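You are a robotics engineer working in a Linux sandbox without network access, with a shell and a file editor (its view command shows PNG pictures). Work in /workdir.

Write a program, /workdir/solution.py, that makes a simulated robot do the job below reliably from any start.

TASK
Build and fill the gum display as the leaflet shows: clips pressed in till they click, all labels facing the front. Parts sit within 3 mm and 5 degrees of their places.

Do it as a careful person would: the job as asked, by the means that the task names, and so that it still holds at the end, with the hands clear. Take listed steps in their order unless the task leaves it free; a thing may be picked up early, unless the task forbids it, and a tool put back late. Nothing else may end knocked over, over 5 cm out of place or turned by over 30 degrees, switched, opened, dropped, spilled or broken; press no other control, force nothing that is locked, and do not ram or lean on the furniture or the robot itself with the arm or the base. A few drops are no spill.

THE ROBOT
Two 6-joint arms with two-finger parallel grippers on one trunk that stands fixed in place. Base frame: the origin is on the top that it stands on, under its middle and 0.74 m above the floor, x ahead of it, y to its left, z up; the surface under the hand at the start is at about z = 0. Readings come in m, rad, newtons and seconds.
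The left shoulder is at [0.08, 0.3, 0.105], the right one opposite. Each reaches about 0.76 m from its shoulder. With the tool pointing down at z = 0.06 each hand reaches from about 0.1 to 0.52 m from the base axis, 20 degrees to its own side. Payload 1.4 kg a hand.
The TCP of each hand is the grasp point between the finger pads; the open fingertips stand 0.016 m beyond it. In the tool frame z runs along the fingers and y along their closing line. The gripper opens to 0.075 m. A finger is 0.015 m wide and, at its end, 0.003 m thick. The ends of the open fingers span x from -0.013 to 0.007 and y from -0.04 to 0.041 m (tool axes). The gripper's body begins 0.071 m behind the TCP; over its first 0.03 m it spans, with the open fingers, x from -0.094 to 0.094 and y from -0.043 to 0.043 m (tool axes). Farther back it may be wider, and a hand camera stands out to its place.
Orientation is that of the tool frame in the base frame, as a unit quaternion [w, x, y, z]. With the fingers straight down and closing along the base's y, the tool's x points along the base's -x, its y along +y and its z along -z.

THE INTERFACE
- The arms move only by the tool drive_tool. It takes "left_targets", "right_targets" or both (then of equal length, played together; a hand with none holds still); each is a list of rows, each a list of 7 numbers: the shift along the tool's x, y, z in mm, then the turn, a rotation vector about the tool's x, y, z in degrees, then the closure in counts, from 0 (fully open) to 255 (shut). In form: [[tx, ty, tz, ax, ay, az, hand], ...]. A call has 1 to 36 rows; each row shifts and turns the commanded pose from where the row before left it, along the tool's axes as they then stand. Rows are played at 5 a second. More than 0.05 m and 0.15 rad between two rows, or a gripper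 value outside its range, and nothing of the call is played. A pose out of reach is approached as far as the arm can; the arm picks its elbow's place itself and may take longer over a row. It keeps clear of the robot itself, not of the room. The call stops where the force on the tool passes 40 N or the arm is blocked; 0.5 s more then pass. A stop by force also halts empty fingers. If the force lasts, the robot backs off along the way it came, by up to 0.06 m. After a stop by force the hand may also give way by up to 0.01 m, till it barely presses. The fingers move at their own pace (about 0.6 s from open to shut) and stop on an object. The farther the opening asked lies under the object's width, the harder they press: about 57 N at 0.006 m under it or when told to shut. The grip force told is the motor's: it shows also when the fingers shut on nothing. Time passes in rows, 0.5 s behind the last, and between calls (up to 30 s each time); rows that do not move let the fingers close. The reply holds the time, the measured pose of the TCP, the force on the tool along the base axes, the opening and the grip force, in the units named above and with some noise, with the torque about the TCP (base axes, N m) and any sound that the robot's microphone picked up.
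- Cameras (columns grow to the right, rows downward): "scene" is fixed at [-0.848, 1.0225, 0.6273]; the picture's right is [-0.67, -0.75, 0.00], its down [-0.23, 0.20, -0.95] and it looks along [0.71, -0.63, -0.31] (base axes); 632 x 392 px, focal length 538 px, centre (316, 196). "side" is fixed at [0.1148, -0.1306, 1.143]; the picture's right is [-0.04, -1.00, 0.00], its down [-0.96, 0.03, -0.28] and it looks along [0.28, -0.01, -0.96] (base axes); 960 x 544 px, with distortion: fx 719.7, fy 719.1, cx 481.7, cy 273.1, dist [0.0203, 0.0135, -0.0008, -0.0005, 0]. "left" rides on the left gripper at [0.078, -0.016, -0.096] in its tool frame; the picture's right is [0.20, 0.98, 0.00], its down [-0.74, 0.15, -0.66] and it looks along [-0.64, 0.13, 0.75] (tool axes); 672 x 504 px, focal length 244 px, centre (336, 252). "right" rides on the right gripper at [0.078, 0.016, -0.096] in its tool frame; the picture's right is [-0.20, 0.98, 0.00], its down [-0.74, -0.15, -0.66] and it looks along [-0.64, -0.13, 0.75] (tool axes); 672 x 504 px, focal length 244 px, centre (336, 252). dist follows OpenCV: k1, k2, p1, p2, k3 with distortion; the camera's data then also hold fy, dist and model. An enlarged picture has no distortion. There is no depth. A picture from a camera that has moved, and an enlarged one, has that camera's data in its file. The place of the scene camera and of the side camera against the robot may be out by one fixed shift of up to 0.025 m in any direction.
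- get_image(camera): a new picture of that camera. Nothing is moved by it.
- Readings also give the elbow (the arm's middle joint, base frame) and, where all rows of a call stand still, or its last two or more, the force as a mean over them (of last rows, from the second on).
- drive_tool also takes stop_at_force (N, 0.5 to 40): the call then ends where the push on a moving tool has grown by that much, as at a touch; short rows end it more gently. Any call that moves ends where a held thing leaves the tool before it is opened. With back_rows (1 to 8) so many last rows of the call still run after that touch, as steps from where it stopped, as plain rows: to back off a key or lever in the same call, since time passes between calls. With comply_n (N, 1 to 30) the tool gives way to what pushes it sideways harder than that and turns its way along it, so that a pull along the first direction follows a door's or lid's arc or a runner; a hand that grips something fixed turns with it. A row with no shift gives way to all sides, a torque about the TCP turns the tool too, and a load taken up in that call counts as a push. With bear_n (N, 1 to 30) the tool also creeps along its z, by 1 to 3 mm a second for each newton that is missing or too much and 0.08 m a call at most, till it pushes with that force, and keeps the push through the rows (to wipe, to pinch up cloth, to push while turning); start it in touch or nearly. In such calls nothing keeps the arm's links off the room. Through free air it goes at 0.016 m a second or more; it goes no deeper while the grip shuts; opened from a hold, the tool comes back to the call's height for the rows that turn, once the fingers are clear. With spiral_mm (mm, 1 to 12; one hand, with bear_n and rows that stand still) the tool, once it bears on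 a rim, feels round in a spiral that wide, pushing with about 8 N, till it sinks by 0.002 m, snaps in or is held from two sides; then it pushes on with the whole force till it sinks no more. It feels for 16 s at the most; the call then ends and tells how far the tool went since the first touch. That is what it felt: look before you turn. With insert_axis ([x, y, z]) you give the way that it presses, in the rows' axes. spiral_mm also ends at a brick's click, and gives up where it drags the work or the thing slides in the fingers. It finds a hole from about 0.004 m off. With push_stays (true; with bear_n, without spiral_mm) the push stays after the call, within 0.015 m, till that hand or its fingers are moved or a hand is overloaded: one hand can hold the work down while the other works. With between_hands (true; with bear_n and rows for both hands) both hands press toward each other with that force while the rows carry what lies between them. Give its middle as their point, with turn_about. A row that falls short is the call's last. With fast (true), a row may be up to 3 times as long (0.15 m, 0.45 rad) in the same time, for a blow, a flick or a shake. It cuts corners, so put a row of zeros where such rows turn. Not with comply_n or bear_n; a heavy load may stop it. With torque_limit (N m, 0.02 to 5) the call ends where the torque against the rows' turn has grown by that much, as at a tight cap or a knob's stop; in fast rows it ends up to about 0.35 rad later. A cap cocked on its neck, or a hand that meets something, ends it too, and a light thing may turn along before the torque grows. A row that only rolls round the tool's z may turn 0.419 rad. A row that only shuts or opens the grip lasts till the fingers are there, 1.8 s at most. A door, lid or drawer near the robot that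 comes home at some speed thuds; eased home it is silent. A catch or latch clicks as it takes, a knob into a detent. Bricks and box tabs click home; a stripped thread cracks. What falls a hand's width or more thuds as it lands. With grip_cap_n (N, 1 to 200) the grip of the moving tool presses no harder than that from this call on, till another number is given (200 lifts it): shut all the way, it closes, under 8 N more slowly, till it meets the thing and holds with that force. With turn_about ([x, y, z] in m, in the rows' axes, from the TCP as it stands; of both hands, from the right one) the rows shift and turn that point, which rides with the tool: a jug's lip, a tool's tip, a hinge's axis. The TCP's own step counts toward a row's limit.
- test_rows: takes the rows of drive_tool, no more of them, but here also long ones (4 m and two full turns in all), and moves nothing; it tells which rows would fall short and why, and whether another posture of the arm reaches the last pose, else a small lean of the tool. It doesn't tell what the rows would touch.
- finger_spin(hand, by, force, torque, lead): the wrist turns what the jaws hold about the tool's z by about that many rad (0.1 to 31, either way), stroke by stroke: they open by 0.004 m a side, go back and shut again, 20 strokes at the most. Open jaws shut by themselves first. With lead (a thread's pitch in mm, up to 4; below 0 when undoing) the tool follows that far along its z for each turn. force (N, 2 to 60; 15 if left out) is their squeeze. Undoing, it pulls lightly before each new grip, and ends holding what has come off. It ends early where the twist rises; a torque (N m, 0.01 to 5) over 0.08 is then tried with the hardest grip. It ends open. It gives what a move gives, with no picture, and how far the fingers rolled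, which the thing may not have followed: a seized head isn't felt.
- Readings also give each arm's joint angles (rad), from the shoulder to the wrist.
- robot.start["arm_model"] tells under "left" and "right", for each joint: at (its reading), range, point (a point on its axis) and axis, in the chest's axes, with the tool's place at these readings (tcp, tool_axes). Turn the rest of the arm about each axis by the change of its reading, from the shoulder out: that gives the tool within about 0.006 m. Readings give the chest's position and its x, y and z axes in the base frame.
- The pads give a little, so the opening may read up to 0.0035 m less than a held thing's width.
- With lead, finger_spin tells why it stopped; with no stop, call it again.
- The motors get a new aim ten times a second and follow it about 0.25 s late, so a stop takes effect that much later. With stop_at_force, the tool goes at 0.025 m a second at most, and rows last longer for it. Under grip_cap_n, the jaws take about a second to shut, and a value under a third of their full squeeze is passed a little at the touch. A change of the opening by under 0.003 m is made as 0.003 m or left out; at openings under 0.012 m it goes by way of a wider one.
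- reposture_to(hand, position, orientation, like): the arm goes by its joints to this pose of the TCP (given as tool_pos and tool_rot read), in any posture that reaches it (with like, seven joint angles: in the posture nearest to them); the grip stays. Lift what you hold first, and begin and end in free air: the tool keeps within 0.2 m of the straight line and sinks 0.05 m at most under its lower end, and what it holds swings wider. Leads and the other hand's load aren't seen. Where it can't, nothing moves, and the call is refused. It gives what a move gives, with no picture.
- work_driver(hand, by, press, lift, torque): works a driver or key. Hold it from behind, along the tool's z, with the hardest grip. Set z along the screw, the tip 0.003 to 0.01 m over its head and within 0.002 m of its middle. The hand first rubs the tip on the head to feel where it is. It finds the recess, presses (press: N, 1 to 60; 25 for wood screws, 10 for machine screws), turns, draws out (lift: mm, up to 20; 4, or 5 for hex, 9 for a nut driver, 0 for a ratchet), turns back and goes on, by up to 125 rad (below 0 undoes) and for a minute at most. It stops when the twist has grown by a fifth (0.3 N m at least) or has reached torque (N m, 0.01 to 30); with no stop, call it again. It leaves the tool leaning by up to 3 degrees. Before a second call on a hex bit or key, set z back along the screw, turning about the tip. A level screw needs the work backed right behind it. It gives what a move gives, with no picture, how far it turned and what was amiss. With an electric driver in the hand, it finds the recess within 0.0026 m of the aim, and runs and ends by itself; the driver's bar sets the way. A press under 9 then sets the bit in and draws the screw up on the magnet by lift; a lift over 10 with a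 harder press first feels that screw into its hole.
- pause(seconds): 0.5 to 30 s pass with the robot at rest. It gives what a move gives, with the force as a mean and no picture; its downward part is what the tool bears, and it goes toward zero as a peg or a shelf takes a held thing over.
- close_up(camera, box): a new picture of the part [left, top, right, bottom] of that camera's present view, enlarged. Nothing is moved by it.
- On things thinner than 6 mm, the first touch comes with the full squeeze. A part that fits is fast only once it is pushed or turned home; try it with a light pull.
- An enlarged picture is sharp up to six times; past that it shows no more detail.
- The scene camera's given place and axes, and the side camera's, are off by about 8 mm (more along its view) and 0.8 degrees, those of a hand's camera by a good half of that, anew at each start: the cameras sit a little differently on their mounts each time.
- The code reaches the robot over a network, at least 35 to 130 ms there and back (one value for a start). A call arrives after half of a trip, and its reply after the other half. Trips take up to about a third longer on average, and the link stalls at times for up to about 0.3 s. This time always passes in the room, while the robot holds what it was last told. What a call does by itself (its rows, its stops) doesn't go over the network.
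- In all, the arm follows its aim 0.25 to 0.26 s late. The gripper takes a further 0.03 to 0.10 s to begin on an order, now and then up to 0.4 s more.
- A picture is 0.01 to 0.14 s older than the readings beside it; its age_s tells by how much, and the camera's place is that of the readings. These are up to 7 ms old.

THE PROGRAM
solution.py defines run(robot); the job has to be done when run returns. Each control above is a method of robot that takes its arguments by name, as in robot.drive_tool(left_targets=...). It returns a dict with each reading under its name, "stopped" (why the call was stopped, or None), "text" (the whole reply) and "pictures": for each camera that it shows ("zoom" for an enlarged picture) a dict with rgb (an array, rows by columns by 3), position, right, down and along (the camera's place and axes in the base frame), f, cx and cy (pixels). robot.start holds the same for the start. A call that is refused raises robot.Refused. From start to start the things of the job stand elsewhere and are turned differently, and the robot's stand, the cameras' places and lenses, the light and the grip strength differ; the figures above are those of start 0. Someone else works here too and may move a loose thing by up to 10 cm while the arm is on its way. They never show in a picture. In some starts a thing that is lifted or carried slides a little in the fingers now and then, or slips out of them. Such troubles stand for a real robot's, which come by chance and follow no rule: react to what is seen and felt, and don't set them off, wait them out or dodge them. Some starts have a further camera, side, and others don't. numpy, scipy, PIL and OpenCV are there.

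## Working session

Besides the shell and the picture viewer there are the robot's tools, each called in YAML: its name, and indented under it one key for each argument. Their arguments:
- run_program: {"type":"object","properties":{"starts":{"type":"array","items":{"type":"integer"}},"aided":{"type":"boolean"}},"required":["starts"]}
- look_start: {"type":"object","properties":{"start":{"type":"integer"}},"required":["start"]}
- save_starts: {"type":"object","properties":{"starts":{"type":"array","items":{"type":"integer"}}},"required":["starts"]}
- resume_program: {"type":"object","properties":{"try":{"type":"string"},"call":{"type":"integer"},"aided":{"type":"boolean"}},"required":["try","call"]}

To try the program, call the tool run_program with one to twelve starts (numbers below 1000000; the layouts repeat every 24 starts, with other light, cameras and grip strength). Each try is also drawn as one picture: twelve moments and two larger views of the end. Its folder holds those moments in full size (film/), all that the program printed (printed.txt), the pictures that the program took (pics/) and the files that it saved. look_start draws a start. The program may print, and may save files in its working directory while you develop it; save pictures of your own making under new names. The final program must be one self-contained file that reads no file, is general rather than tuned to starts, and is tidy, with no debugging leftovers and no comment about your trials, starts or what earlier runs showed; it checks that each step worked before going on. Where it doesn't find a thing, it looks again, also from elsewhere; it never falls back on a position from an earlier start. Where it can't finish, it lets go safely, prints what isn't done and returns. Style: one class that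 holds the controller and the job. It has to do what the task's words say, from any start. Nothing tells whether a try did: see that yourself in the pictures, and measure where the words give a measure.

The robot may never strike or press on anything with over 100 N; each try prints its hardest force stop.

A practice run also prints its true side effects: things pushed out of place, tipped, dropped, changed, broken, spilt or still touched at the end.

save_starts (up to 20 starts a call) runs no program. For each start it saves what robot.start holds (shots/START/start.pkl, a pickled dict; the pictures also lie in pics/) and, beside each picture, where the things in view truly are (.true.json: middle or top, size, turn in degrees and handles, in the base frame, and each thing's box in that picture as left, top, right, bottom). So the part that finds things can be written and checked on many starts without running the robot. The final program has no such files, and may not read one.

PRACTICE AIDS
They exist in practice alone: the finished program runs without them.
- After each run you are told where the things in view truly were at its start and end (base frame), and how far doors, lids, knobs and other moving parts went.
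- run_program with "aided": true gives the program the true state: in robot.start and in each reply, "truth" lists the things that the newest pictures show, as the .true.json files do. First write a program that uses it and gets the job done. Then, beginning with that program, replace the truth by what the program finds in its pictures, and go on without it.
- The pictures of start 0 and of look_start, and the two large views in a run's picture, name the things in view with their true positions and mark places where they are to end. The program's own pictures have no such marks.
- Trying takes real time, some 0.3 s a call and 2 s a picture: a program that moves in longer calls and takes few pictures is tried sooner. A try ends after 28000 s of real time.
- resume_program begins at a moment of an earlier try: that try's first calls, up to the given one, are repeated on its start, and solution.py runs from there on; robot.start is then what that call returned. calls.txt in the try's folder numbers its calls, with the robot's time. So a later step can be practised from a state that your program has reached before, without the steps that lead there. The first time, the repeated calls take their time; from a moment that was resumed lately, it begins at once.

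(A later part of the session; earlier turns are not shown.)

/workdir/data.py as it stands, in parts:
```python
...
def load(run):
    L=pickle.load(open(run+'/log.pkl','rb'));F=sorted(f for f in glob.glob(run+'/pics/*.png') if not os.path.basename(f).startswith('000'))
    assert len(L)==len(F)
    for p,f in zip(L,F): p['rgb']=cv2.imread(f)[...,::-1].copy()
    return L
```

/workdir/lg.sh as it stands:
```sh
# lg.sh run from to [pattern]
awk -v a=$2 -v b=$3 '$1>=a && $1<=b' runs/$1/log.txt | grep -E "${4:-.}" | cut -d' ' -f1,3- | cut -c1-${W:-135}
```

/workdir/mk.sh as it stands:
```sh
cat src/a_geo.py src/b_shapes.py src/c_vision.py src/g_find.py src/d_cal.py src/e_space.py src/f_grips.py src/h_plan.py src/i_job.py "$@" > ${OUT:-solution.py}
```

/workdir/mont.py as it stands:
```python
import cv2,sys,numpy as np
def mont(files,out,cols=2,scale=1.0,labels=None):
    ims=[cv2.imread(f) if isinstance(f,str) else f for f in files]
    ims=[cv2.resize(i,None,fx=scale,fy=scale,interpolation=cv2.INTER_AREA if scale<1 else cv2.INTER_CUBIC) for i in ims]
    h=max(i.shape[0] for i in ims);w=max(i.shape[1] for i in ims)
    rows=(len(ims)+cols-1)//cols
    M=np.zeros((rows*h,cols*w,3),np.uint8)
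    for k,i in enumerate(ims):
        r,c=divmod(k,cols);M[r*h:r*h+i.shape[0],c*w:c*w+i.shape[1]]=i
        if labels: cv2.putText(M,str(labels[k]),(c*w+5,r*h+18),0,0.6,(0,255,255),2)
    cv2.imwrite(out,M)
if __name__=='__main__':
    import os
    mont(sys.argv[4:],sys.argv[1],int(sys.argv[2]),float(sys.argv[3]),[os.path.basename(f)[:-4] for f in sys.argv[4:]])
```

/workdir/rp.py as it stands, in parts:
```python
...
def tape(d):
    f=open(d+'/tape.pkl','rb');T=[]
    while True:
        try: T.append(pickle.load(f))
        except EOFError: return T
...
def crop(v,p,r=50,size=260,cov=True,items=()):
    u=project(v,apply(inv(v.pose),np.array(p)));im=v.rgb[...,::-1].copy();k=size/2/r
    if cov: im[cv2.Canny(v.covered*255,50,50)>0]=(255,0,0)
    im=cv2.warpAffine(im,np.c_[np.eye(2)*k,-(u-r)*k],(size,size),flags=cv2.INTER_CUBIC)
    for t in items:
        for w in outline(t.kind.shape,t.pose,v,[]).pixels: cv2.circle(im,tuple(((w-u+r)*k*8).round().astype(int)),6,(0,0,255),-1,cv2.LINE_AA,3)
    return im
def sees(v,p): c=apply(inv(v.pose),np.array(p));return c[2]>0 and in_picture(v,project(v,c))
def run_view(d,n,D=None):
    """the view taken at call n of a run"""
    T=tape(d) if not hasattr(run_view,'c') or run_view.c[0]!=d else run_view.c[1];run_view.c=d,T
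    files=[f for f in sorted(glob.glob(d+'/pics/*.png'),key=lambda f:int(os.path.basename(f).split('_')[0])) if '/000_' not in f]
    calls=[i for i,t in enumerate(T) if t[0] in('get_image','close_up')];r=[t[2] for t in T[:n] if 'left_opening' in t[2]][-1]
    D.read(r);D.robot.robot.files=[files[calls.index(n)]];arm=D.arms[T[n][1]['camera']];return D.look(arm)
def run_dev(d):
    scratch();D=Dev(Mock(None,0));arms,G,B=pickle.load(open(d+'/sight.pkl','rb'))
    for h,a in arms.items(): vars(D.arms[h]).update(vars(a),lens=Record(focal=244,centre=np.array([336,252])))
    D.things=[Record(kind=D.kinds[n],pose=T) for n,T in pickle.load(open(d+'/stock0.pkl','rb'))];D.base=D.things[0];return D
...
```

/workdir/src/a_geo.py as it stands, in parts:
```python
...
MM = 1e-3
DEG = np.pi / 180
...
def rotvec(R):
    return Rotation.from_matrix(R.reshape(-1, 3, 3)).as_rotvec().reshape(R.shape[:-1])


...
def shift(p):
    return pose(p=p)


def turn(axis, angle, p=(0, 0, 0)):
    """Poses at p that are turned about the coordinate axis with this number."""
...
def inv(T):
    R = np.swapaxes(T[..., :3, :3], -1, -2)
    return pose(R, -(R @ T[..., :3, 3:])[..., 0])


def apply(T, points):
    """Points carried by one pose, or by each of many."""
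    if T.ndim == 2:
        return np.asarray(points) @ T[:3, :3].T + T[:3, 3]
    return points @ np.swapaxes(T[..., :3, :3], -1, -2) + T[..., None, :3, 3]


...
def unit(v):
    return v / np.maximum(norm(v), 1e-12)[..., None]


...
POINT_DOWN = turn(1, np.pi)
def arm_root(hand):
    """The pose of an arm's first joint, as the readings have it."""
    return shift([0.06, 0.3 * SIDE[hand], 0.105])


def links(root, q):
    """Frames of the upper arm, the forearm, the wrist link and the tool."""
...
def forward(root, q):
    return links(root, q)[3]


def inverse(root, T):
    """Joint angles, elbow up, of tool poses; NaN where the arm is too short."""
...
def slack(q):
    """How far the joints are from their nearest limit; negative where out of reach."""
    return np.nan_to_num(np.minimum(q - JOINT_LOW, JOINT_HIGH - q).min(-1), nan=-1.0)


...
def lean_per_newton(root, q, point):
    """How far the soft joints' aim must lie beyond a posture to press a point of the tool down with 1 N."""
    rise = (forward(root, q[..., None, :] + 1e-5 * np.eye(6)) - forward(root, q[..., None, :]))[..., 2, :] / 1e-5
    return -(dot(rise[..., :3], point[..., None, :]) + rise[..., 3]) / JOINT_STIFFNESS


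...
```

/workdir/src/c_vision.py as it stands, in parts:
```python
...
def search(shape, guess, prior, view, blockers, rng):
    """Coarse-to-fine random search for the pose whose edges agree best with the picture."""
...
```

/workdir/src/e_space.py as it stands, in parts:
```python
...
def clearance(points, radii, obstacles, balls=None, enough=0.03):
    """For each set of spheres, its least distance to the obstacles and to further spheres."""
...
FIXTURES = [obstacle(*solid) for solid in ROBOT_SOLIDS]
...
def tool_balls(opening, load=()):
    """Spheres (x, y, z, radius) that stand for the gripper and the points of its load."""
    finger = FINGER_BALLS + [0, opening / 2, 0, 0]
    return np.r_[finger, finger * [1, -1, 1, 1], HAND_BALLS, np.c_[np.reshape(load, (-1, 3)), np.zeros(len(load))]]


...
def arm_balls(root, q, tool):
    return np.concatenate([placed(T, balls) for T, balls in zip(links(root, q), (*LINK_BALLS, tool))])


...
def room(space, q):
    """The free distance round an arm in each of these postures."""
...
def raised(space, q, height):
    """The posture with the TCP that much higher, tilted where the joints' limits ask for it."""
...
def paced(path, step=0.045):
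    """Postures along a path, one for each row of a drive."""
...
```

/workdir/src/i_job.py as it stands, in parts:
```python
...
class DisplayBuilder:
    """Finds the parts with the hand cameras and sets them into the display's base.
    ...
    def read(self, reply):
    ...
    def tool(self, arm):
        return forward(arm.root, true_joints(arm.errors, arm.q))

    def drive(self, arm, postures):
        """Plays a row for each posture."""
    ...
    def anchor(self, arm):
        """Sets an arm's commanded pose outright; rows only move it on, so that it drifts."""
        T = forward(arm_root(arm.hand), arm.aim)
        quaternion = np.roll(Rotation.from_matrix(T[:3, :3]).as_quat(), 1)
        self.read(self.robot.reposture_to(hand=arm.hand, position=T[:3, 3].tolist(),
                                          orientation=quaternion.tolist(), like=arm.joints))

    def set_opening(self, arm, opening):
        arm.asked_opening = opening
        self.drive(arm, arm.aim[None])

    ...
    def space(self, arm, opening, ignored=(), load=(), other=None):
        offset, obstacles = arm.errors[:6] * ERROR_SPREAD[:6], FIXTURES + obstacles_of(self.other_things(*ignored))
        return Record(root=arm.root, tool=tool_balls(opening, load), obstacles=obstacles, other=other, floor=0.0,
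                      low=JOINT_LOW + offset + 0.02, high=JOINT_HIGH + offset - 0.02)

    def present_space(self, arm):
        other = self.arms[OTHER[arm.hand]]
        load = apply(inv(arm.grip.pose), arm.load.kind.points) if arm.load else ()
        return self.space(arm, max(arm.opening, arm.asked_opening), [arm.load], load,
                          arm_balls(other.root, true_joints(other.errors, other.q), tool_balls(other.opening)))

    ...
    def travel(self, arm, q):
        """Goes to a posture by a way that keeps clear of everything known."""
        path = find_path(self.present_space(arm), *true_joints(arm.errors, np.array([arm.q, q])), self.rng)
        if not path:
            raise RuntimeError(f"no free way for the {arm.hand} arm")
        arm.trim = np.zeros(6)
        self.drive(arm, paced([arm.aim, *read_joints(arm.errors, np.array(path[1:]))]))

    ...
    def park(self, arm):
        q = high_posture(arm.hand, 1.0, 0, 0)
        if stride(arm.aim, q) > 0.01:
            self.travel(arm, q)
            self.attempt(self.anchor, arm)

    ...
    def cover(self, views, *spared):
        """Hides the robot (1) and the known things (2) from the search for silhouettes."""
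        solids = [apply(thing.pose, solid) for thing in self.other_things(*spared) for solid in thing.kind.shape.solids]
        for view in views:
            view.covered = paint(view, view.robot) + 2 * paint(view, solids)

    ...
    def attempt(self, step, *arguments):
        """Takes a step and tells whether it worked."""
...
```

```bash
cd /workdir && sed -n '/the arms/,$p' src/a_geo.py | head -90; cat src/r_all.py; cat > src/x4.py <<'E'


def run(robot):
    import pickle,re
    D=DisplayBuilder(robot);rng=np.random.default_rng(1)
    for arm in D.arms.values():
        D.drive(arm, paced([arm.q, raised(D.space(arm, 0), arm.q, 0.07), np.r_[arm.q[0], -0.1, 1.5, 1.4, 0, arm.q[5]]]))
    for arm in D.arms.values(): D.park(arm)
    def test(arm,Q):
        T=forward(arm_root(arm.hand),np.r_[[arm.aim],Q]);steps=inv(T[:-1])@T[1:]
        rows=np.c_[steps[:,:3,3]/MM,rotvec(steps[:,:3,:3])/DEG,np.full(len(steps),240)]
        try: return robot.test_rows(**{arm.hand+'_targets':rows.tolist()})['text']
        except robot.Refused as e: return 'REF '+str(e)
    arm=D.arms['right'];out=[];D.set_opening(arm,0.004)
    D.travel(arm,np.array([0,0.1,1.7,1.3,0,0]));D.anchor(arm)
    for k in range(350):
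        while True:
            a=rng.uniform(-1.5,1.7);r=rng.uniform(.02,.08);p=arm.root[:3,3]*[1,1,0]+[r*np.cos(a),r*np.sin(a),rng.uniform(-.02,.08)]
            R=turn(2,a)@turn(1,rng.normal(.1,.3))@turn(0,rng.normal(0,.25))@POINT_DOWN@turn(2,rng.uniform(-2,2));R[:3,3]=p
            Ts=shift(np.outer(np.linspace(.2,0,26),[np.cos(a),np.sin(a),0]))@R;Q=inverse(arm.root,Ts);ok=slack(Q)>.01
            if ok[:12].all(): break
        Q=Q[:np.r_[ok,False].argmin()];Q=np.r_[np.linspace(arm.aim,Q[0],11)[1:-1],Q]
        out.append(('body',Q,test(arm,Q),None))
    L=D.arms['left']
    for j in range(12):
        while True:
            T=turn(2,-.8)@turn(1,rng.uniform(-1.2,.1))@turn(0,rng.normal(0,.4))@POINT_DOWN@turn(2,rng.uniform(-2,2));T[:3,3]=rng.uniform([.25,-.05,.22],[.4,.05,.3]);q=inverse(L.root,T)
            if slack(q)>.1 and room(D.present_space(L),q[None])[0]>.025: break
        if not D.attempt(D.travel,L,q): continue
        for k in range(20):
            while True:
                R=turn(2,.8)@turn(1,rng.uniform(-1.4,.1))@turn(0,rng.normal(0,.4))@POINT_DOWN@turn(2,rng.uniform(-2,2));R[:3,3]=apply(T,rng.normal([0,0,-.08],.04))
                way=unit(np.array([0,-1,0])+rng.normal(0,.4,3));Q=inverse(arm.root,shift(np.outer(np.linspace(.2,0,26),way))@R);ok=slack(Q)>.01
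                if ok.all(): break
            Q=np.r_[np.linspace(arm.aim,Q[0],11)[1:-1],Q];out.append(('other',Q,test(arm,Q),(L.q.copy(),L.opening)))
    pickle.dump(out,open('probe.pkl','wb'))
E
sh mk.sh src/x4.py
```

```text
# ---------------------------------------------------------------- the arms

SIDE = {"left": 1.0, "right": -1.0}
OTHER = {"left": "right", "right": "left"}
UPPER_ARM = 0.264
FOREARM = np.array([0.245, 0, 0.06])
WRIST_LINK = 0.074
SHOULDER_OUT = 0.02
WRIST_TO_TCP = np.array([0.044, 0, 0.1663])
JOINT_LOW = np.array([-2.5, -1.53, 0.3, -1.535, -1.535, -2.059])
JOINT_HIGH = np.array([2.5, 2.05, 3.05, 1.535, 1.535, 2.059])
JOINT_STIFFNESS = np.array([80.0, 80, 80, 10, 10, 10])
FULL_OPENING = 0.075
FINGER_TIP = 0.0157
POINT_DOWN = turn(1, np.pi)


def arm_root(hand):
    """The pose of an arm's first joint, as the readings have it."""
    return shift([0.06, 0.3 * SIDE[hand], 0.105])


def links(root, q):
    """Frames of the upper arm, the forearm, the wrist link and the tool."""
    upper = root @ turn(2, q[..., 0]) @ turn(1, q[..., 1], SHOULDER_OUT * X)
    fore = upper @ turn(1, q[..., 2] - np.pi / 2, UPPER_ARM * Z)
    wrist = fore @ turn(1, q[..., 3] - np.pi / 2, FOREARM)
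    tool = wrist @ turn(0, -q[..., 4], -WRIST_LINK * Z) @ POINT_DOWN @ turn(2, q[..., 5])
    return upper, fore, wrist, tool @ shift(WRIST_TO_TCP)


def forward(root, q):
    return links(root, q)[3]


def inverse(root, T):
    """Joint angles, elbow up, of tool poses; NaN where the arm is too short."""
    T = inv(root) @ T
    R = T[..., :3, :3]
    wrist = T[..., :3, 3] - R @ WRIST_TO_TCP
    yaw = np.arctan2(wrist[..., 1], wrist[..., 0])
    c, s = np.cos(yaw)[..., None], np.sin(yaw)[..., None]
    ahead, across = c * R[..., 0, :] + s * R[..., 1, :], c * R[..., 1, :] - s * R[..., 0, :]
    pitch = np.arctan2(-ahead[..., 2], -R[..., 2, 2])
    out = np.hypot(wrist[..., 0], wrist[..., 1]) - SHOULDER_OUT + WRIST_LINK * np.sin(pitch)
    up = wrist[..., 2] + WRIST_LINK * np.cos(pitch)
    fore = norm(FOREARM)
    cosine = (out ** 2 + up ** 2 - UPPER_ARM ** 2 - fore ** 2) / (2 * UPPER_ARM * fore)
    bend = np.arccos(np.where(abs(cosine) <= 1, cosine, np.nan))
    shoulder = np.arctan2(out, up) - np.arctan2(fore * np.sin(bend), UPPER_ARM + fore * cosine)
    elbow = bend + np.arctan2(FOREARM[2], FOREARM[0])
    return np.stack([yaw, shoulder, elbow, pitch + np.pi - shoulder - elbow,
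                     -np.arcsin(across[..., 2].clip(-1, 1)),
                     np.arctan2(across[..., 0], across[..., 1])], -1)


def slack(q):
    """How far the joints are from their nearest limit; negative where out of reach."""
    return np.nan_to_num(np.minimum(q - JOINT_LOW, JOINT_HIGH - q).min(-1), nan=-1.0)


def jacobian(root, q, point=(0, 0, 0)):
    return gap(forward(root, q + 1e-5 * np.eye(6)), forward(root, q), point).T / 1e-5


def lean_per_newton(root, q, point):
    """How far the soft joints' aim must lie beyond a posture to press a point of the tool down with 1 N."""
    rise = (forward(root, q[..., None, :] + 1e-5 * np.eye(6)) - forward(root, q[..., None, :]))[..., 2, :] / 1e-5
    return -(dot(rise[..., :3], point[..., None, :]) + rise[..., 3]) / JOINT_STIFFNESS


def weight_torques(q):
    """Rough torques (N m) of the arm's own weight at its joints."""
    fore, pitch = q[..., 1] + q[..., 2] - np.pi / 2, q[..., 1:4].sum(-1) - np.pi
    torques = np.zeros(q.shape)
    torques[..., 4] = -0.5 * np.cos(pitch) * np.sin(q[..., 4])
    torques[..., 3] = 0.2 * np.cos(pitch) - (0.95 + 0.5 * np.cos(q[..., 4])) * np.sin(pitch)
    torques[..., 2] = torques[..., 3] + 4.5 * np.cos(fore) + 1.3 * np.sin(fore)
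    torques[..., 1] = torques[..., 2] + 7.6 * np.sin(q[..., 1])
    return torques


def nominal_mount(hand):
    """Pose of a hand's camera in its tool frame, as the readings have it."""
    side = SIDE[hand]
    along = unit(np.array([-0.643, 0.1325 * side, 0.7544]))
    right = unit(np.cross(along, Z))
    return pose(np.c_[right, np.cross(along, right), along], [0.078, -0.016 * side, -0.096])


def run(robot):
    s=Dev(robot);s.build();s.p('END')
```

run_program:
  starts: [9]
  aided: true

```text
start 9: the program ran to its end; ended at 87 s after 611 calls; force stops 0; side effects: none; picture: runs/025_start9/film.png
truly, at the start (base frame, m): display base middle [0.271, -0.227, 0.019], turned -9.0 degrees; mint gum pot middle [0.217, -0.714, 0.038], turned -25.0 degrees; mint gum pot middle [0.134, -0.404, 0.038], turned -118.0 degrees; strawberry gum pot middle [0.26, -0.417, 0.038], turned -2.0 degrees; strawberry gum pot middle [0.362, -0.448, 0.038], turned 99.0 degrees; lemon gum pot middle [0.321, -0.725, 0.038], turned 163.0 degrees; lemon gum pot middle [0.04, -0.511, 0.038], turned 63.0 degrees; header sign middle [0.293, -0.627, 0.089], turned 178.0 degrees; lane divider middle [0.449, -0.209, 0.005], turned 176.0 degrees; lane divider middle [0.384, -0.001, 0.005], turned -113.0 degrees; lane divider middle [0.185, 0.04, 0.005], turned 65.0 degrees; lane divider middle [0.39, 0.301, 0.005], turned 119.0 degrees; front rail middle [0.275, 0.153, 0.005], turned 171.0 degrees; pusher middle [0.076, -0.137, 0.012], turned 20.0 degrees; mint price ticket middle [0.443, -0.363, 0.004], turned 54.0 degrees; pusher middle [0.454, -0.084, 0.012], turned -69.0 degrees
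truly, at the end (base frame, m): display base middle [0.271, -0.227, 0.019], turned -9.0 degrees; mint gum pot middle [0.217, -0.714, 0.038], turned -25.0 degrees; mint gum pot middle [0.134, -0.404, 0.038], turned -118.0 degrees; strawberry gum pot middle [0.26, -0.417, 0.038], turned -2.0 degrees; strawberry gum pot middle [0.362, -0.448, 0.038], turned 99.0 degrees; lemon gum pot middle [0.321, -0.725, 0.038], turned 163.0 degrees; lemon gum pot middle [0.04, -0.511, 0.038], turned 63.0 degrees; header sign middle [0.293, -0.627, 0.089], turned 178.0 degrees; lane divider middle [0.449, -0.209, 0.005], turned 176.0 degrees; lane divider middle [0.384, -0.001, 0.005], turned -113.0 degrees; lane divider middle [0.185, 0.04, 0.005], turned 65.0 degrees; lane divider middle [0.39, 0.301, 0.005], turned 119.0 degrees; front rail middle [0.275, 0.153, 0.005], turned 171.0 degrees; pusher middle [0.076, -0.137, 0.012], turned 20.0 degrees; mint price ticket middle [0.443, -0.363, 0.004], turned 54.0 degrees; pusher middle [0.454, -0.084, 0.012], turned -69.0 degrees
```

```bash
cd /workdir && cat > pb.py <<'E'
exec(open('rp.py').read())
import re,collections
O=pickle.load(open('runs/025_start9/probe.pkl','rb'))
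print(collections.Counter((k,re.sub(r'[-\d.]+','#',t)[:110]) for k,Q,t,_ in O).most_common(8))
root=arm_root('right');tool=tool_balls(.004);A=[];B=[]
def self_gap(q):
    fr=links(root,q);P=apply(fr[3],tool[:,:3])
    sp=Record(root=root,tool=tool,obstacles=[],other=None,floor=-1)
    return np.c_[clearance(P,tool[:,3],FIXTURES[5:6],enough=.2),clearance(P,tool[:,3],FIXTURES[4:5],enough=.2),room(sp,q)]*1e3
for k,Q,t,o in O:
    m=re.search(r'row (\d+)',t)
    if k=='body':
        if m and 'body' in t[:t.find(')')+1 or None]: i=int(m[1])-1;A.append(np.r_[i,self_gap(Q[i-1:i+1]).T.ravel(),Q[i]])
    elif m and 'other arm' in t:
        i=int(m[1])-1;ob=arm_balls(arm_root('left'),o[0],tool_balls(o[1]))
        B.append([i]+[clearance(b[:,:3],b[:,3],[],ob,.2)*1e3 for b in (arm_balls(root,q,tool) for q in Q[i-1:i+1])] if i>9 else [0,0,0])
A=np.array(A);print(len(A));print(A[A[:,0]>9][:25]);B=np.array(B);B=B[B[:,0]>0];print(len(B),np.percentile(B[:,1:],[0,10,50,75,90,97,100],axis=0).T)
E
python pb.py
```

```text
[(('other', 'every row is in reach'), 112), (('body', "right hand would fall short: row #, #, #, #, #, #, #, # (row #: the arm would meet the robot's body; short by "), 50), (('body', "right hand would fall short: row #, #, #, #, #, #, # (row #: the arm would meet the robot's body; short by # m"), 28), (('body', "right hand would fall short: row #, #, #, #, #, #, #, #, # (row #: the arm would meet the robot's body; short "), 27), (('body', "right hand would fall short: row #, #, #, #, # (row #: the arm would meet the robot's body; short by # m and #"), 25), (('body', "right hand would fall short: row #, #, #, #, #, # (row #: the arm would meet the robot's body; short by # m an"), 25), (('body', "right hand would fall short: row #, #, #, #, #, #, #, #, #, # (row #: the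 arm would meet the robot's body; sho"), 23), (('body', "right hand would fall short: row #, #, #, # (row #: the arm would meet the robot's body; short by # m and # ra"), 19)]
341
[[ 22.     6.02  -0.99  34.74  30.2   30.    30.    -0.01  -0.37   2.65   0.6   -0.27  -0.45]
 [ 26.    -5.41  -5.73   2.08  -1.26  30.    30.     1.11  -0.21   2.43   1.11   0.     0.11]
 [ 27.     9.19   1.47  71.59  64.37  30.    30.    -0.37  -0.01   2.4    1.03  -0.03  -0.32]
 [ 26.    10.61   3.46  30.51  27.26  30.    30.    -1.66  -0.46   2.55   1.3   -0.21   1.09]
 [ 25.    14.24   7.13  45.52  40.38  30.    30.    -0.76  -0.21   2.56   1.2   -0.31   0.69]
 [ 26.    36.43  28.46  11.03   3.18  30.    30.    -1.69  -0.34   2.53   1.11   0.02   1.1 ]
 [ 28.     6.08  -1.55  47.62  41.79  30.    30.     0.06  -0.56   2.48   1.29   0.     0.68]
 [ 31.    19.47  11.48  13.36  12.08  30.    30.    -1.07  -0.43   2.48   1.28   0.21   1.16]
 [ 25.    36.54  35.16  35.75  33.32   4.56  -1.24  -0.86  -0.11   2.3    1.32  -0.01  -0.09]
 [ 18.     2.35  -4.59  83.26  76.8   30.    30.    -0.14  -0.37   2.5    0.97   0.33  -0.36]
 [ 17.     9.41   1.41  80.96  80.96  30.    30.    -0.85  -0.5    2.46   0.79  -0.08  -0.11]
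 [ 26.    31.89  23.99   4.67   1.17  30.    30.     0.82  -0.31   2.51   1.21  -0.1    1.14]
 [ 30.    43.69  35.74   9.19   7.43  30.    30.     1.33  -0.19   2.39   1.26  -0.11  -0.98]
 [ 22.     4.54   2.08  29.08  26.    30.    30.     1.37  -0.55   2.46   1.14   0.02  -0.52]
 [ 19.     8.41   0.43  72.22  66.16  30.    30.     0.83  -0.13   2.4    0.95   0.06  -0.2 ]
 [ 17.    15.99   8.18  46.08  46.08  30.    30.    -1.17  -0.38   2.56   0.64  -0.09  -0.29]
 [ 27.    59.8   51.8   25.16  23.6   30.    30.     1.4   -0.06   2.26   1.39  -0.15  -1.1 ]
 [ 21.    31.04  24.96  27.72  20.65  30.    30.     1.39  -0.43   2.64   0.83  -0.07   0.75]
 [ 16.    10.04   2.15  73.96  72.25  30.    30.     0.67  -0.24   2.46   0.82  -0.12  -0.24]
 [ 20.     8.63   2.32  51.87  48.16  30.    30.     0.34  -0.88   2.71   0.68  -0.17  -0.56]
 [ 21.   -21.97 -28.63  24.    16.33  30.    30.    -1.1   -0.44   2.62   0.82   0.13   0.36]
 [ 25.    15.4    7.41  19.36  16.22  30.    30.     0.5   -0.78   2.85   0.92  -0.4   -1.69]
 [ 31.     2.28  -5.72  47.45  40.79  30.    30.     0.36  -0.64   2.7    1.08  -0.11  -1.16]
 [ 27.   -17.85 -19.93  30.23  28.55  30.    30.    -1.18  -1.08   2.84   0.88  -0.21   0.4 ]
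 [ 29.     7.47  -0.17  36.34  28.46  30.    30.    -0.38  -0.36   2.61   1.24   0.02   1.43]]
117 [[-47.78 -32.88 -17.92  -7.86  -0.05  20.13  30.47]
 [-49.27 -35.09 -20.87 -13.11  -6.07  13.91  24.98]]
```

```bash
cd /workdir && cat >> pb.py <<'E'
for d,n in (('9',107),('9',803),('13',562)):
    T=tape('runs/024_start'+d);r=T[n][2];q=(np.delete(r['right_joint angles'],2)-[0,0,0,0,np.pi/2,0])
    print(d,n,q,self_gap(np.array([q+f*lean_per_newton(root,q,.025*Z) for f in (0,7,14,25,33)])).T)
E
python pb.py | tail -9; W=170 sh lg.sh 024_start21 425 512 'PLACE|TROUBLE|TRUTH|!!|GAUGE|plan|shut|CHECK|press|PUT|LAG|text|settle' | head -50
```

```text
9 107 [ 0.76 -0.47  2.53  0.92 -0.13 -0.63] [[ 9.07  5.01  1.14 -4.38 -7.82]
 [68.01 60.08 51.73 39.01 30.1 ]
 [30.   30.   30.   30.   30.  ]]
9 803 [ 0.8  -0.41  2.49  0.91 -0.13 -0.59] [[11.87  7.81  3.83 -2.13 -6.14]
 [69.75 62.36 55.12 43.46 35.31]
 [30.   30.   30.   30.   30.  ]]
13 562 [-0.38 -0.48  2.48  0.71  0.25 -0.17] [[ 11.53  -2.43 -16.37 -37.84 -45.18]
 [ 78.29  72.63  69.75  64.21  44.01]
 [ 30.    30.    30.    30.    30.  ]]
429   settle 4 [0.3 0.9 0.3 0.3 0.2 -0.1]
430   shut left 3.9 54.9
431   settle 1 [1.3 -0.1 -3.8 0.2 0.3 0.0]
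432  plan rail (320,275,41 y-55 t108) left tip(58,2,2) dir[-0. -1. -0.] w4 pass (234,-21,94 y-3 t43) cost 5.4 0.2s
440   settle 1 [-0.0 -0.4 0.8 0.5 -0.0 -0.1]
441   shut right 12.6 55.0
444   shut right 2.1 55.6
450  plan rail (234,-20,89 y-3 t42) right tip(0,0,13) dir[ 0.3  0.  -0.9] w2 seat (0,-62,9 y0 t0) cost 1.8 0.1s
453   GAUGE - [0.8 -4.3 48.5] maxxy 4.7 maxz 51.0 doubt 1.8
458   GAUGE H [0.4 0.4 12.5] maxxy 0.9 maxz 13.1 doubt 1.8
460   settle 2 [-0.1 -0.3 0.5 -0.1 0.0 0.1]
462   press 3 False [-0.5 0.6 3.1 0.4 0.4 -0.3] [0.4, -1.2, 3.1]
466   GAUGE H [30.5 0.3 0.1] maxxy 33.9 maxz 24.3 doubt 3.0
467   text right hand out of reach, approached as far as the arm can: row 3 (row 3: the arm would meet the other arm; short by 0.013 m and 0.087 rad)
471   GAUGE H [-7.1 1.9 18.7] maxxy 8.9 maxz 36.5 doubt 0.9
476   settle 5 [-1.6 0.7 -2.0 0.3 0.2 0.2]
478   press 3 False [-4.7 -1.0 0.4 0.1 0.9 0.2] [-0.7, -1.0, 3.6]
481   GAUGE H [-2.4 -0.5 0.1] maxxy 3.0 maxz 4.4 doubt 1.8
482   text left hand out of reach, approached as far as the arm can: row 16 (row 16: the arm would meet the other arm; short by 0.007 m and 0.017 rad)
482   LAG left [  0.16  16.84 -55.09  29.31   0.16   4.89]
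487   GAUGE H [3.4 -2.3 10.5] maxxy 5.6 maxz 15.6 doubt 0.5
492   settle 5 [-0.3 0.8 0.2 0.1 0.2 0.0]
494   press 3 False [-1.1 0.2 0.7 0.2 0.2 0.1] [0.2, -0.2, 2.3]
498   GAUGE H [-0.5 -0.0 1.6] maxxy 0.5 maxz 2.8 doubt 0.6
500   press 14 False [-1.6 -1.3 -0.0 0.1 0.5 0.3] [0.0, -2.1, 12.1]
501   !! None snap
501   press 20 True [-1.3 -1.8 -1.4 -0.2 0.0 0.2] [-0.3, 0.4, 16.7]
504 PLACE mint ticket (-66,-90,9 y0 t0) cpu 218
504  plan mint ticket (453,-718,7 y90 t103) None 0.1s
505   text left hand out of reach, approached as far as the arm can: row 2 (row 2: the arm can't take that pose from this posture; short by 0.011 m and 0.017 rad)
505   LAG left [-133.89   40.01  -68.84   -5.79  -42.69  -80.39]
507   LAG right [-0.78 10.1  -5.88  1.42 -0.68 -0.38]
509  plan mint ticket (482,-717,9 y-94 t102) right tip(0,0,4) dir[ 0.  -0.9 -0.5] w48 rest (382,143,7 y-67 t103) cost 11.3 0.1s
510   !! stopped in row 19 (right hand): the force on the tool passed its limit at 40 N (the readings are from after the stop); the commanded pose is now the measured one
510   text stops so far: 1, the hardest at 40 N stopped in row 19 (right hand): the force on the tool passed its limit at 40 N (the readings are from after the stop); the
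511   text stops so far: 1, the hardest at 40 N
511 TROUBLE the right arm was stopped: stopped in row 19 (right hand): the force on the tool passed its limit at 40 N (the readings are from after the stop); the commande
```

```bash
cd /workdir && W=150 sh lg.sh 024_start1 300 545 'PLACE|TROUBLE|TRUTH|!!|GAUGE|plan|shut|CHECK|press|PUT|LAG|text' | head -70
```

```text
300   !! None snap
300   press 20 True [1.2 -1.1 -1.4 -0.1 -0.3 0.1] [-3.6, -3.4, 15.9]
303 PLACE divider (99,10,9 y90 t0) cpu 202
303  plan divider (359,378,7 y-105 t99) left tip(44,2,2) dir[ 0. -1.  0.] w4 pass (227,-62,124 y-50 t68) cost 4.9 0.3s
308  plan divider (361,379,8 y-105 t98) left tip(44,2,2) dir[ 0. -1.  0.] w4 pass (227,-62,124 y-50 t68) cost 4.9 0.3s
313   shut left 3.9 51.3
315  plan divider (360,374,38 y-106 t98) left tip(45,1,2) dir[-0. -1.  0.] w4 pass (227,-62,124 y-50 t68) cost 4.8 0.1s
324   shut right 2.1 51.3
330  plan divider (228,-56,120 y-50 t68) right tip(1,0,11) dir[-0.2 -0.  -1. ] w2 seat (99,10,9 y-90 t0) cost 1.1 0.1s
333   GAUGE - [-2.0 -8.3 44.9] maxxy 8.7 maxz 46.1 doubt 0.7
336   GAUGE - [-0.2 -0.3 13.6] maxxy 0.4 maxz 13.9 doubt 0.7
339   press 3 False [0.0 -0.4 2.9 0.1 0.2 0.1] [-1.2, -0.3, 3.9]
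341   GAUGE - [-0.5 -0.5 3.6] maxxy 0.9 maxz 3.9 doubt 0.7
347   GAUGE H [1.1 0.2 10.5] maxxy 1.5 maxz 10.8 doubt 0.4
351   press 3 False [-1.3 0.3 4.0 0.0 0.5 0.1] [-0.8, -0.8, 4.2]
355   GAUGE H [-0.2 1.5 4.5] maxxy 1.5 maxz 5.2 doubt 0.4
361   GAUGE H [-2.3 -2.1 11.6] maxxy 3.4 maxz 12.0 doubt 0.9
367   press 3 False [-0.6 0.2 3.1 0.0 0.4 -0.1] [0.2, -0.1, 3.7]
371   GAUGE H [2.4 0.4 4.9] maxxy 2.6 maxz 5.5 doubt 0.5
376   GAUGE H [-0.1 -1.8 11.9] maxxy 1.8 maxz 12.1 doubt 0.4
380   press 3 False [-1.5 0.1 4.1 0.0 0.5 0.0] [-0.9, -0.1, 4.1]
384   GAUGE H [0.5 1.7 4.7] maxxy 1.8 maxz 5.4 doubt 0.4
389   GAUGE H [-1.3 -0.4 10.8] maxxy 1.7 maxz 12.1 doubt 0.9
394   press 3 False [-1.7 -0.8 2.1 -0.2 0.3 -0.0] [-1.7, -0.6, 3.3]
398   GAUGE H [0.2 1.9 4.7] maxxy 2.0 maxz 5.9 doubt 0.5
399   text left hand out of reach, approached as far as the arm can: row 3 (row 3: the arm would meet the other arm; short by 0.005 m and 0.035 rad)
399   LAG left [15.31  7.39  1.79  7.54 26.84 42.6 ]
404   GAUGE H [-3.4 -2.2 11.8] maxxy 4.2 maxz 12.8 doubt 1.0
409   press 3 False [-1.4 -0.1 5.1 -0.4 1.0 0.3] [1.7, 2.3, 5.2]
413   GAUGE H [1.0 -0.8 7.6] maxxy 1.4 maxz 8.5 doubt 1.0
418   GAUGE H [1.9 3.2 11.5] maxxy 4.3 maxz 13.1 doubt 0.4
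421   press 3 False [-2.2 0.1 3.7 -0.1 0.9 0.0] [0.4, -0.1, 4.1]
425   GAUGE H [-0.1 2.0 4.9] maxxy 2.0 maxz 5.7 doubt 0.5
430   GAUGE H [-3.2 -0.9 12.6] maxxy 3.5 maxz 13.2 doubt 1.0
435   press 3 False [-2.7 -0.3 5.6 -0.6 0.9 0.5] [1.5, 0.6, 6.2]
439   GAUGE H [2.5 3.7 6.8] maxxy 4.9 maxz 8.4 doubt 0.5
440   LAG left [ 27.15  19.22 -23.81  31.47  38.74  42.1 ]
445   GAUGE H [1.1 0.6 11.9] maxxy 1.6 maxz 12.1 doubt 0.4
451   press 3 False [-1.6 -0.2 3.8 0.1 0.5 0.2] [-0.4, -0.3, 4.8]
455   GAUGE H [-0.7 2.0 4.3] maxxy 2.2 maxz 5.0 doubt 0.5
455 TROUBLE the divider does not go into its place insert
455 TROUBLE the divider does not go into its place advance seat attempt insert
456   text left hand out of reach, approached as far as the arm can: row 7 (row 7: joint 4 at its end (1 is at the shoulder); short by 0.022 m and 0.0
456   LAG left [-88.18  58.54 -65.03  -2.16 -26.6  -31.  ]
458   shut right 2.1 51.2
462 PLACE divider (99,10,9 y90 t0) cpu 228
462  plan divider (392,-179,47 y-162 t0) right tip(1,0,11) dir[-0.2 -0.  -1. ] w2 seat (99,10,9 y-90 t0) cost 5.1 0.1s
465   GAUGE - [-1.5 -7.9 44.7] maxxy 8.1 maxz 46.5 doubt 0.7
468   GAUGE - [1.0 -0.0 15.7] maxxy 1.1 maxz 16.6 doubt 0.7
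472   press 3 False [0.7 0.2 2.6 -0.3 0.1 0.2] [0.6, 0.8, 5.0]
474   GAUGE - [-0.6 -0.9 3.5] maxxy 1.3 maxz 3.8 doubt 0.8
480   GAUGE H [0.9 -0.8 10.7] maxxy 1.3 maxz 10.9 doubt 0.5
483   press 3 False [-2.0 -0.3 3.9 0.0 0.7 -0.1] [-0.7, -1.1, 3.5]
487   GAUGE H [-0.7 2.1 5.4] maxxy 2.3 maxz 6.5 doubt 0.5
493   GAUGE H [0.4 -0.7 10.6] maxxy 0.8 maxz 10.7 doubt 0.4
496   press 3 False [-2.2 -1.2 4.0 -0.1 0.6 0.1] [-0.7, -0.9, 4.1]
500   GAUGE H [-0.2 2.5 4.6] maxxy 2.5 maxz 5.3 doubt 0.4
505   GAUGE H [-0.3 -0.3 12.0] maxxy 0.4 maxz 12.2 doubt 0.4
512   press 3 False [-1.5 -0.5 4.1 -0.0 0.5 -0.1] [-0.3, -0.4, 4.3]
516   GAUGE H [-0.4 1.8 4.4] maxxy 1.9 maxz 5.1 doubt 0.4
521   GAUGE H [-0.4 0.3 12.6] maxxy 0.6 maxz 12.7 doubt 0.4
524   press 3 False [-2.0 -0.5 3.8 0.0 0.6 -0.0] [0.1, 0.4, 4.7]
528   GAUGE H [-0.4 2.4 4.2] maxxy 2.5 maxz 4.9 doubt 0.5
534   GAUGE H [0.1 -0.5 12.8] maxxy 0.6 maxz 12.9 doubt 0.4
539   press 3 False [0.0 -0.6 1.0 -0.2 0.1 0.1] [-0.7, -0.8, 2.7]
543   GAUGE H [-0.8 -0.1 1.9] maxxy 1.0 maxz 2.6 doubt 0.5
545   press 14 False [0.6 -1.0 0.5 -0.1 -0.1 0.2] [-4.4, -1.2, 12.6]
```

```bash
cd /workdir && W=170 sh lg.sh 024_start21 455 471 'fit|wide|rel'; python mont.py /tmp/m.png 3 0.6 runs/024_start21/fit_0463_rail.jpg runs/024_start21/fit_0465_rail.jpg runs/024_start21/fit_0468_rail.jpg; grep -c MOVED runs/024_*/log.txt | tr '\n' ' '
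```

```text
456    fit r rail q0.85 [-0.4 -0.1 1.0 2.2 -0.3 -0.5] sd [1.4 5.2 0.7 0.7 0.3 0.1]
457    fit r base q0.89 [-0.1 0.5 0.8 0.0 0.2 0.1] sd [0.1 0.3 0.2 0.2 0.1 0.1]
457    rel r [0.4 -61.6 21.8 -0.2 0.3 -0.2] sd [1.6 0.5 1.1 0.5 1.2 0.3] 
458    fit l rail q0.48 [4.3 -15.5 -4.5 1.8 0.2 -0.3] sd [0.5 0.9 2.5 1.4 0.4 0.3]
458    fit l rail q0.58 [10.0 -45.4 -12.3 5.0 0.9 -1.3] sd [0.6 1.3 3.3 1.1 0.3 0.3]
458    wide 5 None
463    fit r rail q0.85 [0.0 -0.0 1.9 1.6 -0.3 -0.1] sd [1.4 5.2 1.3 1.2 0.4 0.3]
464    fit r base q0.87 [-0.4 1.5 0.3 0.1 0.1 0.2] sd [0.1 0.3 0.4 0.2 0.2 0.1]
464    rel r [0.5 -60.9 12.9 0.2 0.4 -0.2] sd [1.6 0.5 1.2 0.5 1.3 0.4] 
465    fit l rail q0.39 [2.3 -14.4 0.4 0.9 -0.6 -5.2] sd [0.4 1.3 3.5 1.3 0.4 0.2]
465    fit l rail q0.56 [8.2 -34.4 -12.8 15.1 5.0 -2.5] sd [0.7 1.2 3.4 1.1 0.4 0.3]
465    wide 5 [10.2 -32.7 -2.9 12.3 4.7 -1.7]
466    fit l base q0.79 [1.3 1.3 -1.0 0.1 0.5 -0.1] sd [0.1 0.1 0.2 0.1 0.1 0.1]
466    rel l [32.3 -61.3 10.4 -1.6 11.9 -1.4] sd [2.6 1.6 6.5 0.7 2.4 0.7] MOVED
468    fit r rail q0.89 [-0.4 0.2 1.8 3.1 0.4 -0.1] sd [1.4 5.2 1.0 0.7 0.3 0.1]
469    fit r base q0.88 [-0.7 1.7 0.2 0.4 0.2 0.1] sd [0.1 0.3 0.3 0.1 0.2 0.1]
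469    rel r [-3.4 -60.2 28.1 1.9 -8.7 0.3] sd [1.6 0.5 1.1 0.5 1.2 0.3] 
470    fit l rail q0.77 [-0.7 3.5 -2.9 0.9 -0.2 0.0] sd [0.4 0.6 2.3 2.5 0.6 0.5]
471    fit l base q0.62 [1.1 0.2 -1.1 -0.2 0.5 -0.1] sd [0.1 0.1 0.2 0.2 0.2 0.1]
471    fit l base q0.62 [1.1 0.2 -1.1 -0.3 0.5 -0.1] sd [0.1 0.1 0.2 0.2 0.2 0.1]
471    wide 5 [0.9 0.2 -1.2 -0.1 0.2 -0.0]
471    rel l [-6.9 -60.5 26.4 2.1 -10.9 0.7] sd [0.9 0.7 2.5 0.6 1.5 0.4] 
runs/024_start1/log.txt:2 runs/024_start13/log.txt:2 runs/024_start17/log.txt:0 runs/024_start2/log.txt:0 runs/024_start21/log.txt:2 runs/024_start23/log.txt:0 runs/024_start4/log.txt:1 runs/024_start5/log.txt:1 runs/024_start6/log.txt:0 runs/024_start7/log.txt:4 runs/024_start8/log.txt:2 runs/024_start9/log.txt:5 
```

View /tmp/m.png

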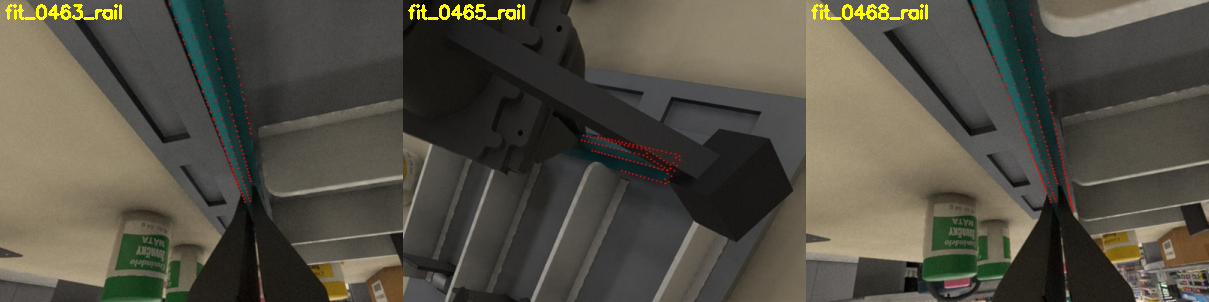

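```bash
cd /workdir && cat > t8.py <<'E'
exec(open('rp.py').read())
d='/workdir/runs/024_start8';D=run_dev(d);T=tape(d)
D.things=[Record(kind=D.kinds[n],pose=P) for n,P in pickle.load(open(d+'/stock11.pkl','rb'))];D.base=D.things[0]
V=[run_view(d,n,D) for n in range(868,910) if T[n][0] in('get_image','close_up')];D.cover(V)
p=[.593,-.304,.031];ims=[crop(v,p,60) for v in V if sees(v,p)];print(len(ims));ims+=[0*ims[0]]*(-len(ims)%5)
cv2.imwrite('/tmp/m.png',np.vstack([np.hstack(ims[i:i+5]) for i in range(0,len(ims),5)]))
E
python t8.py
```

```text
12
```

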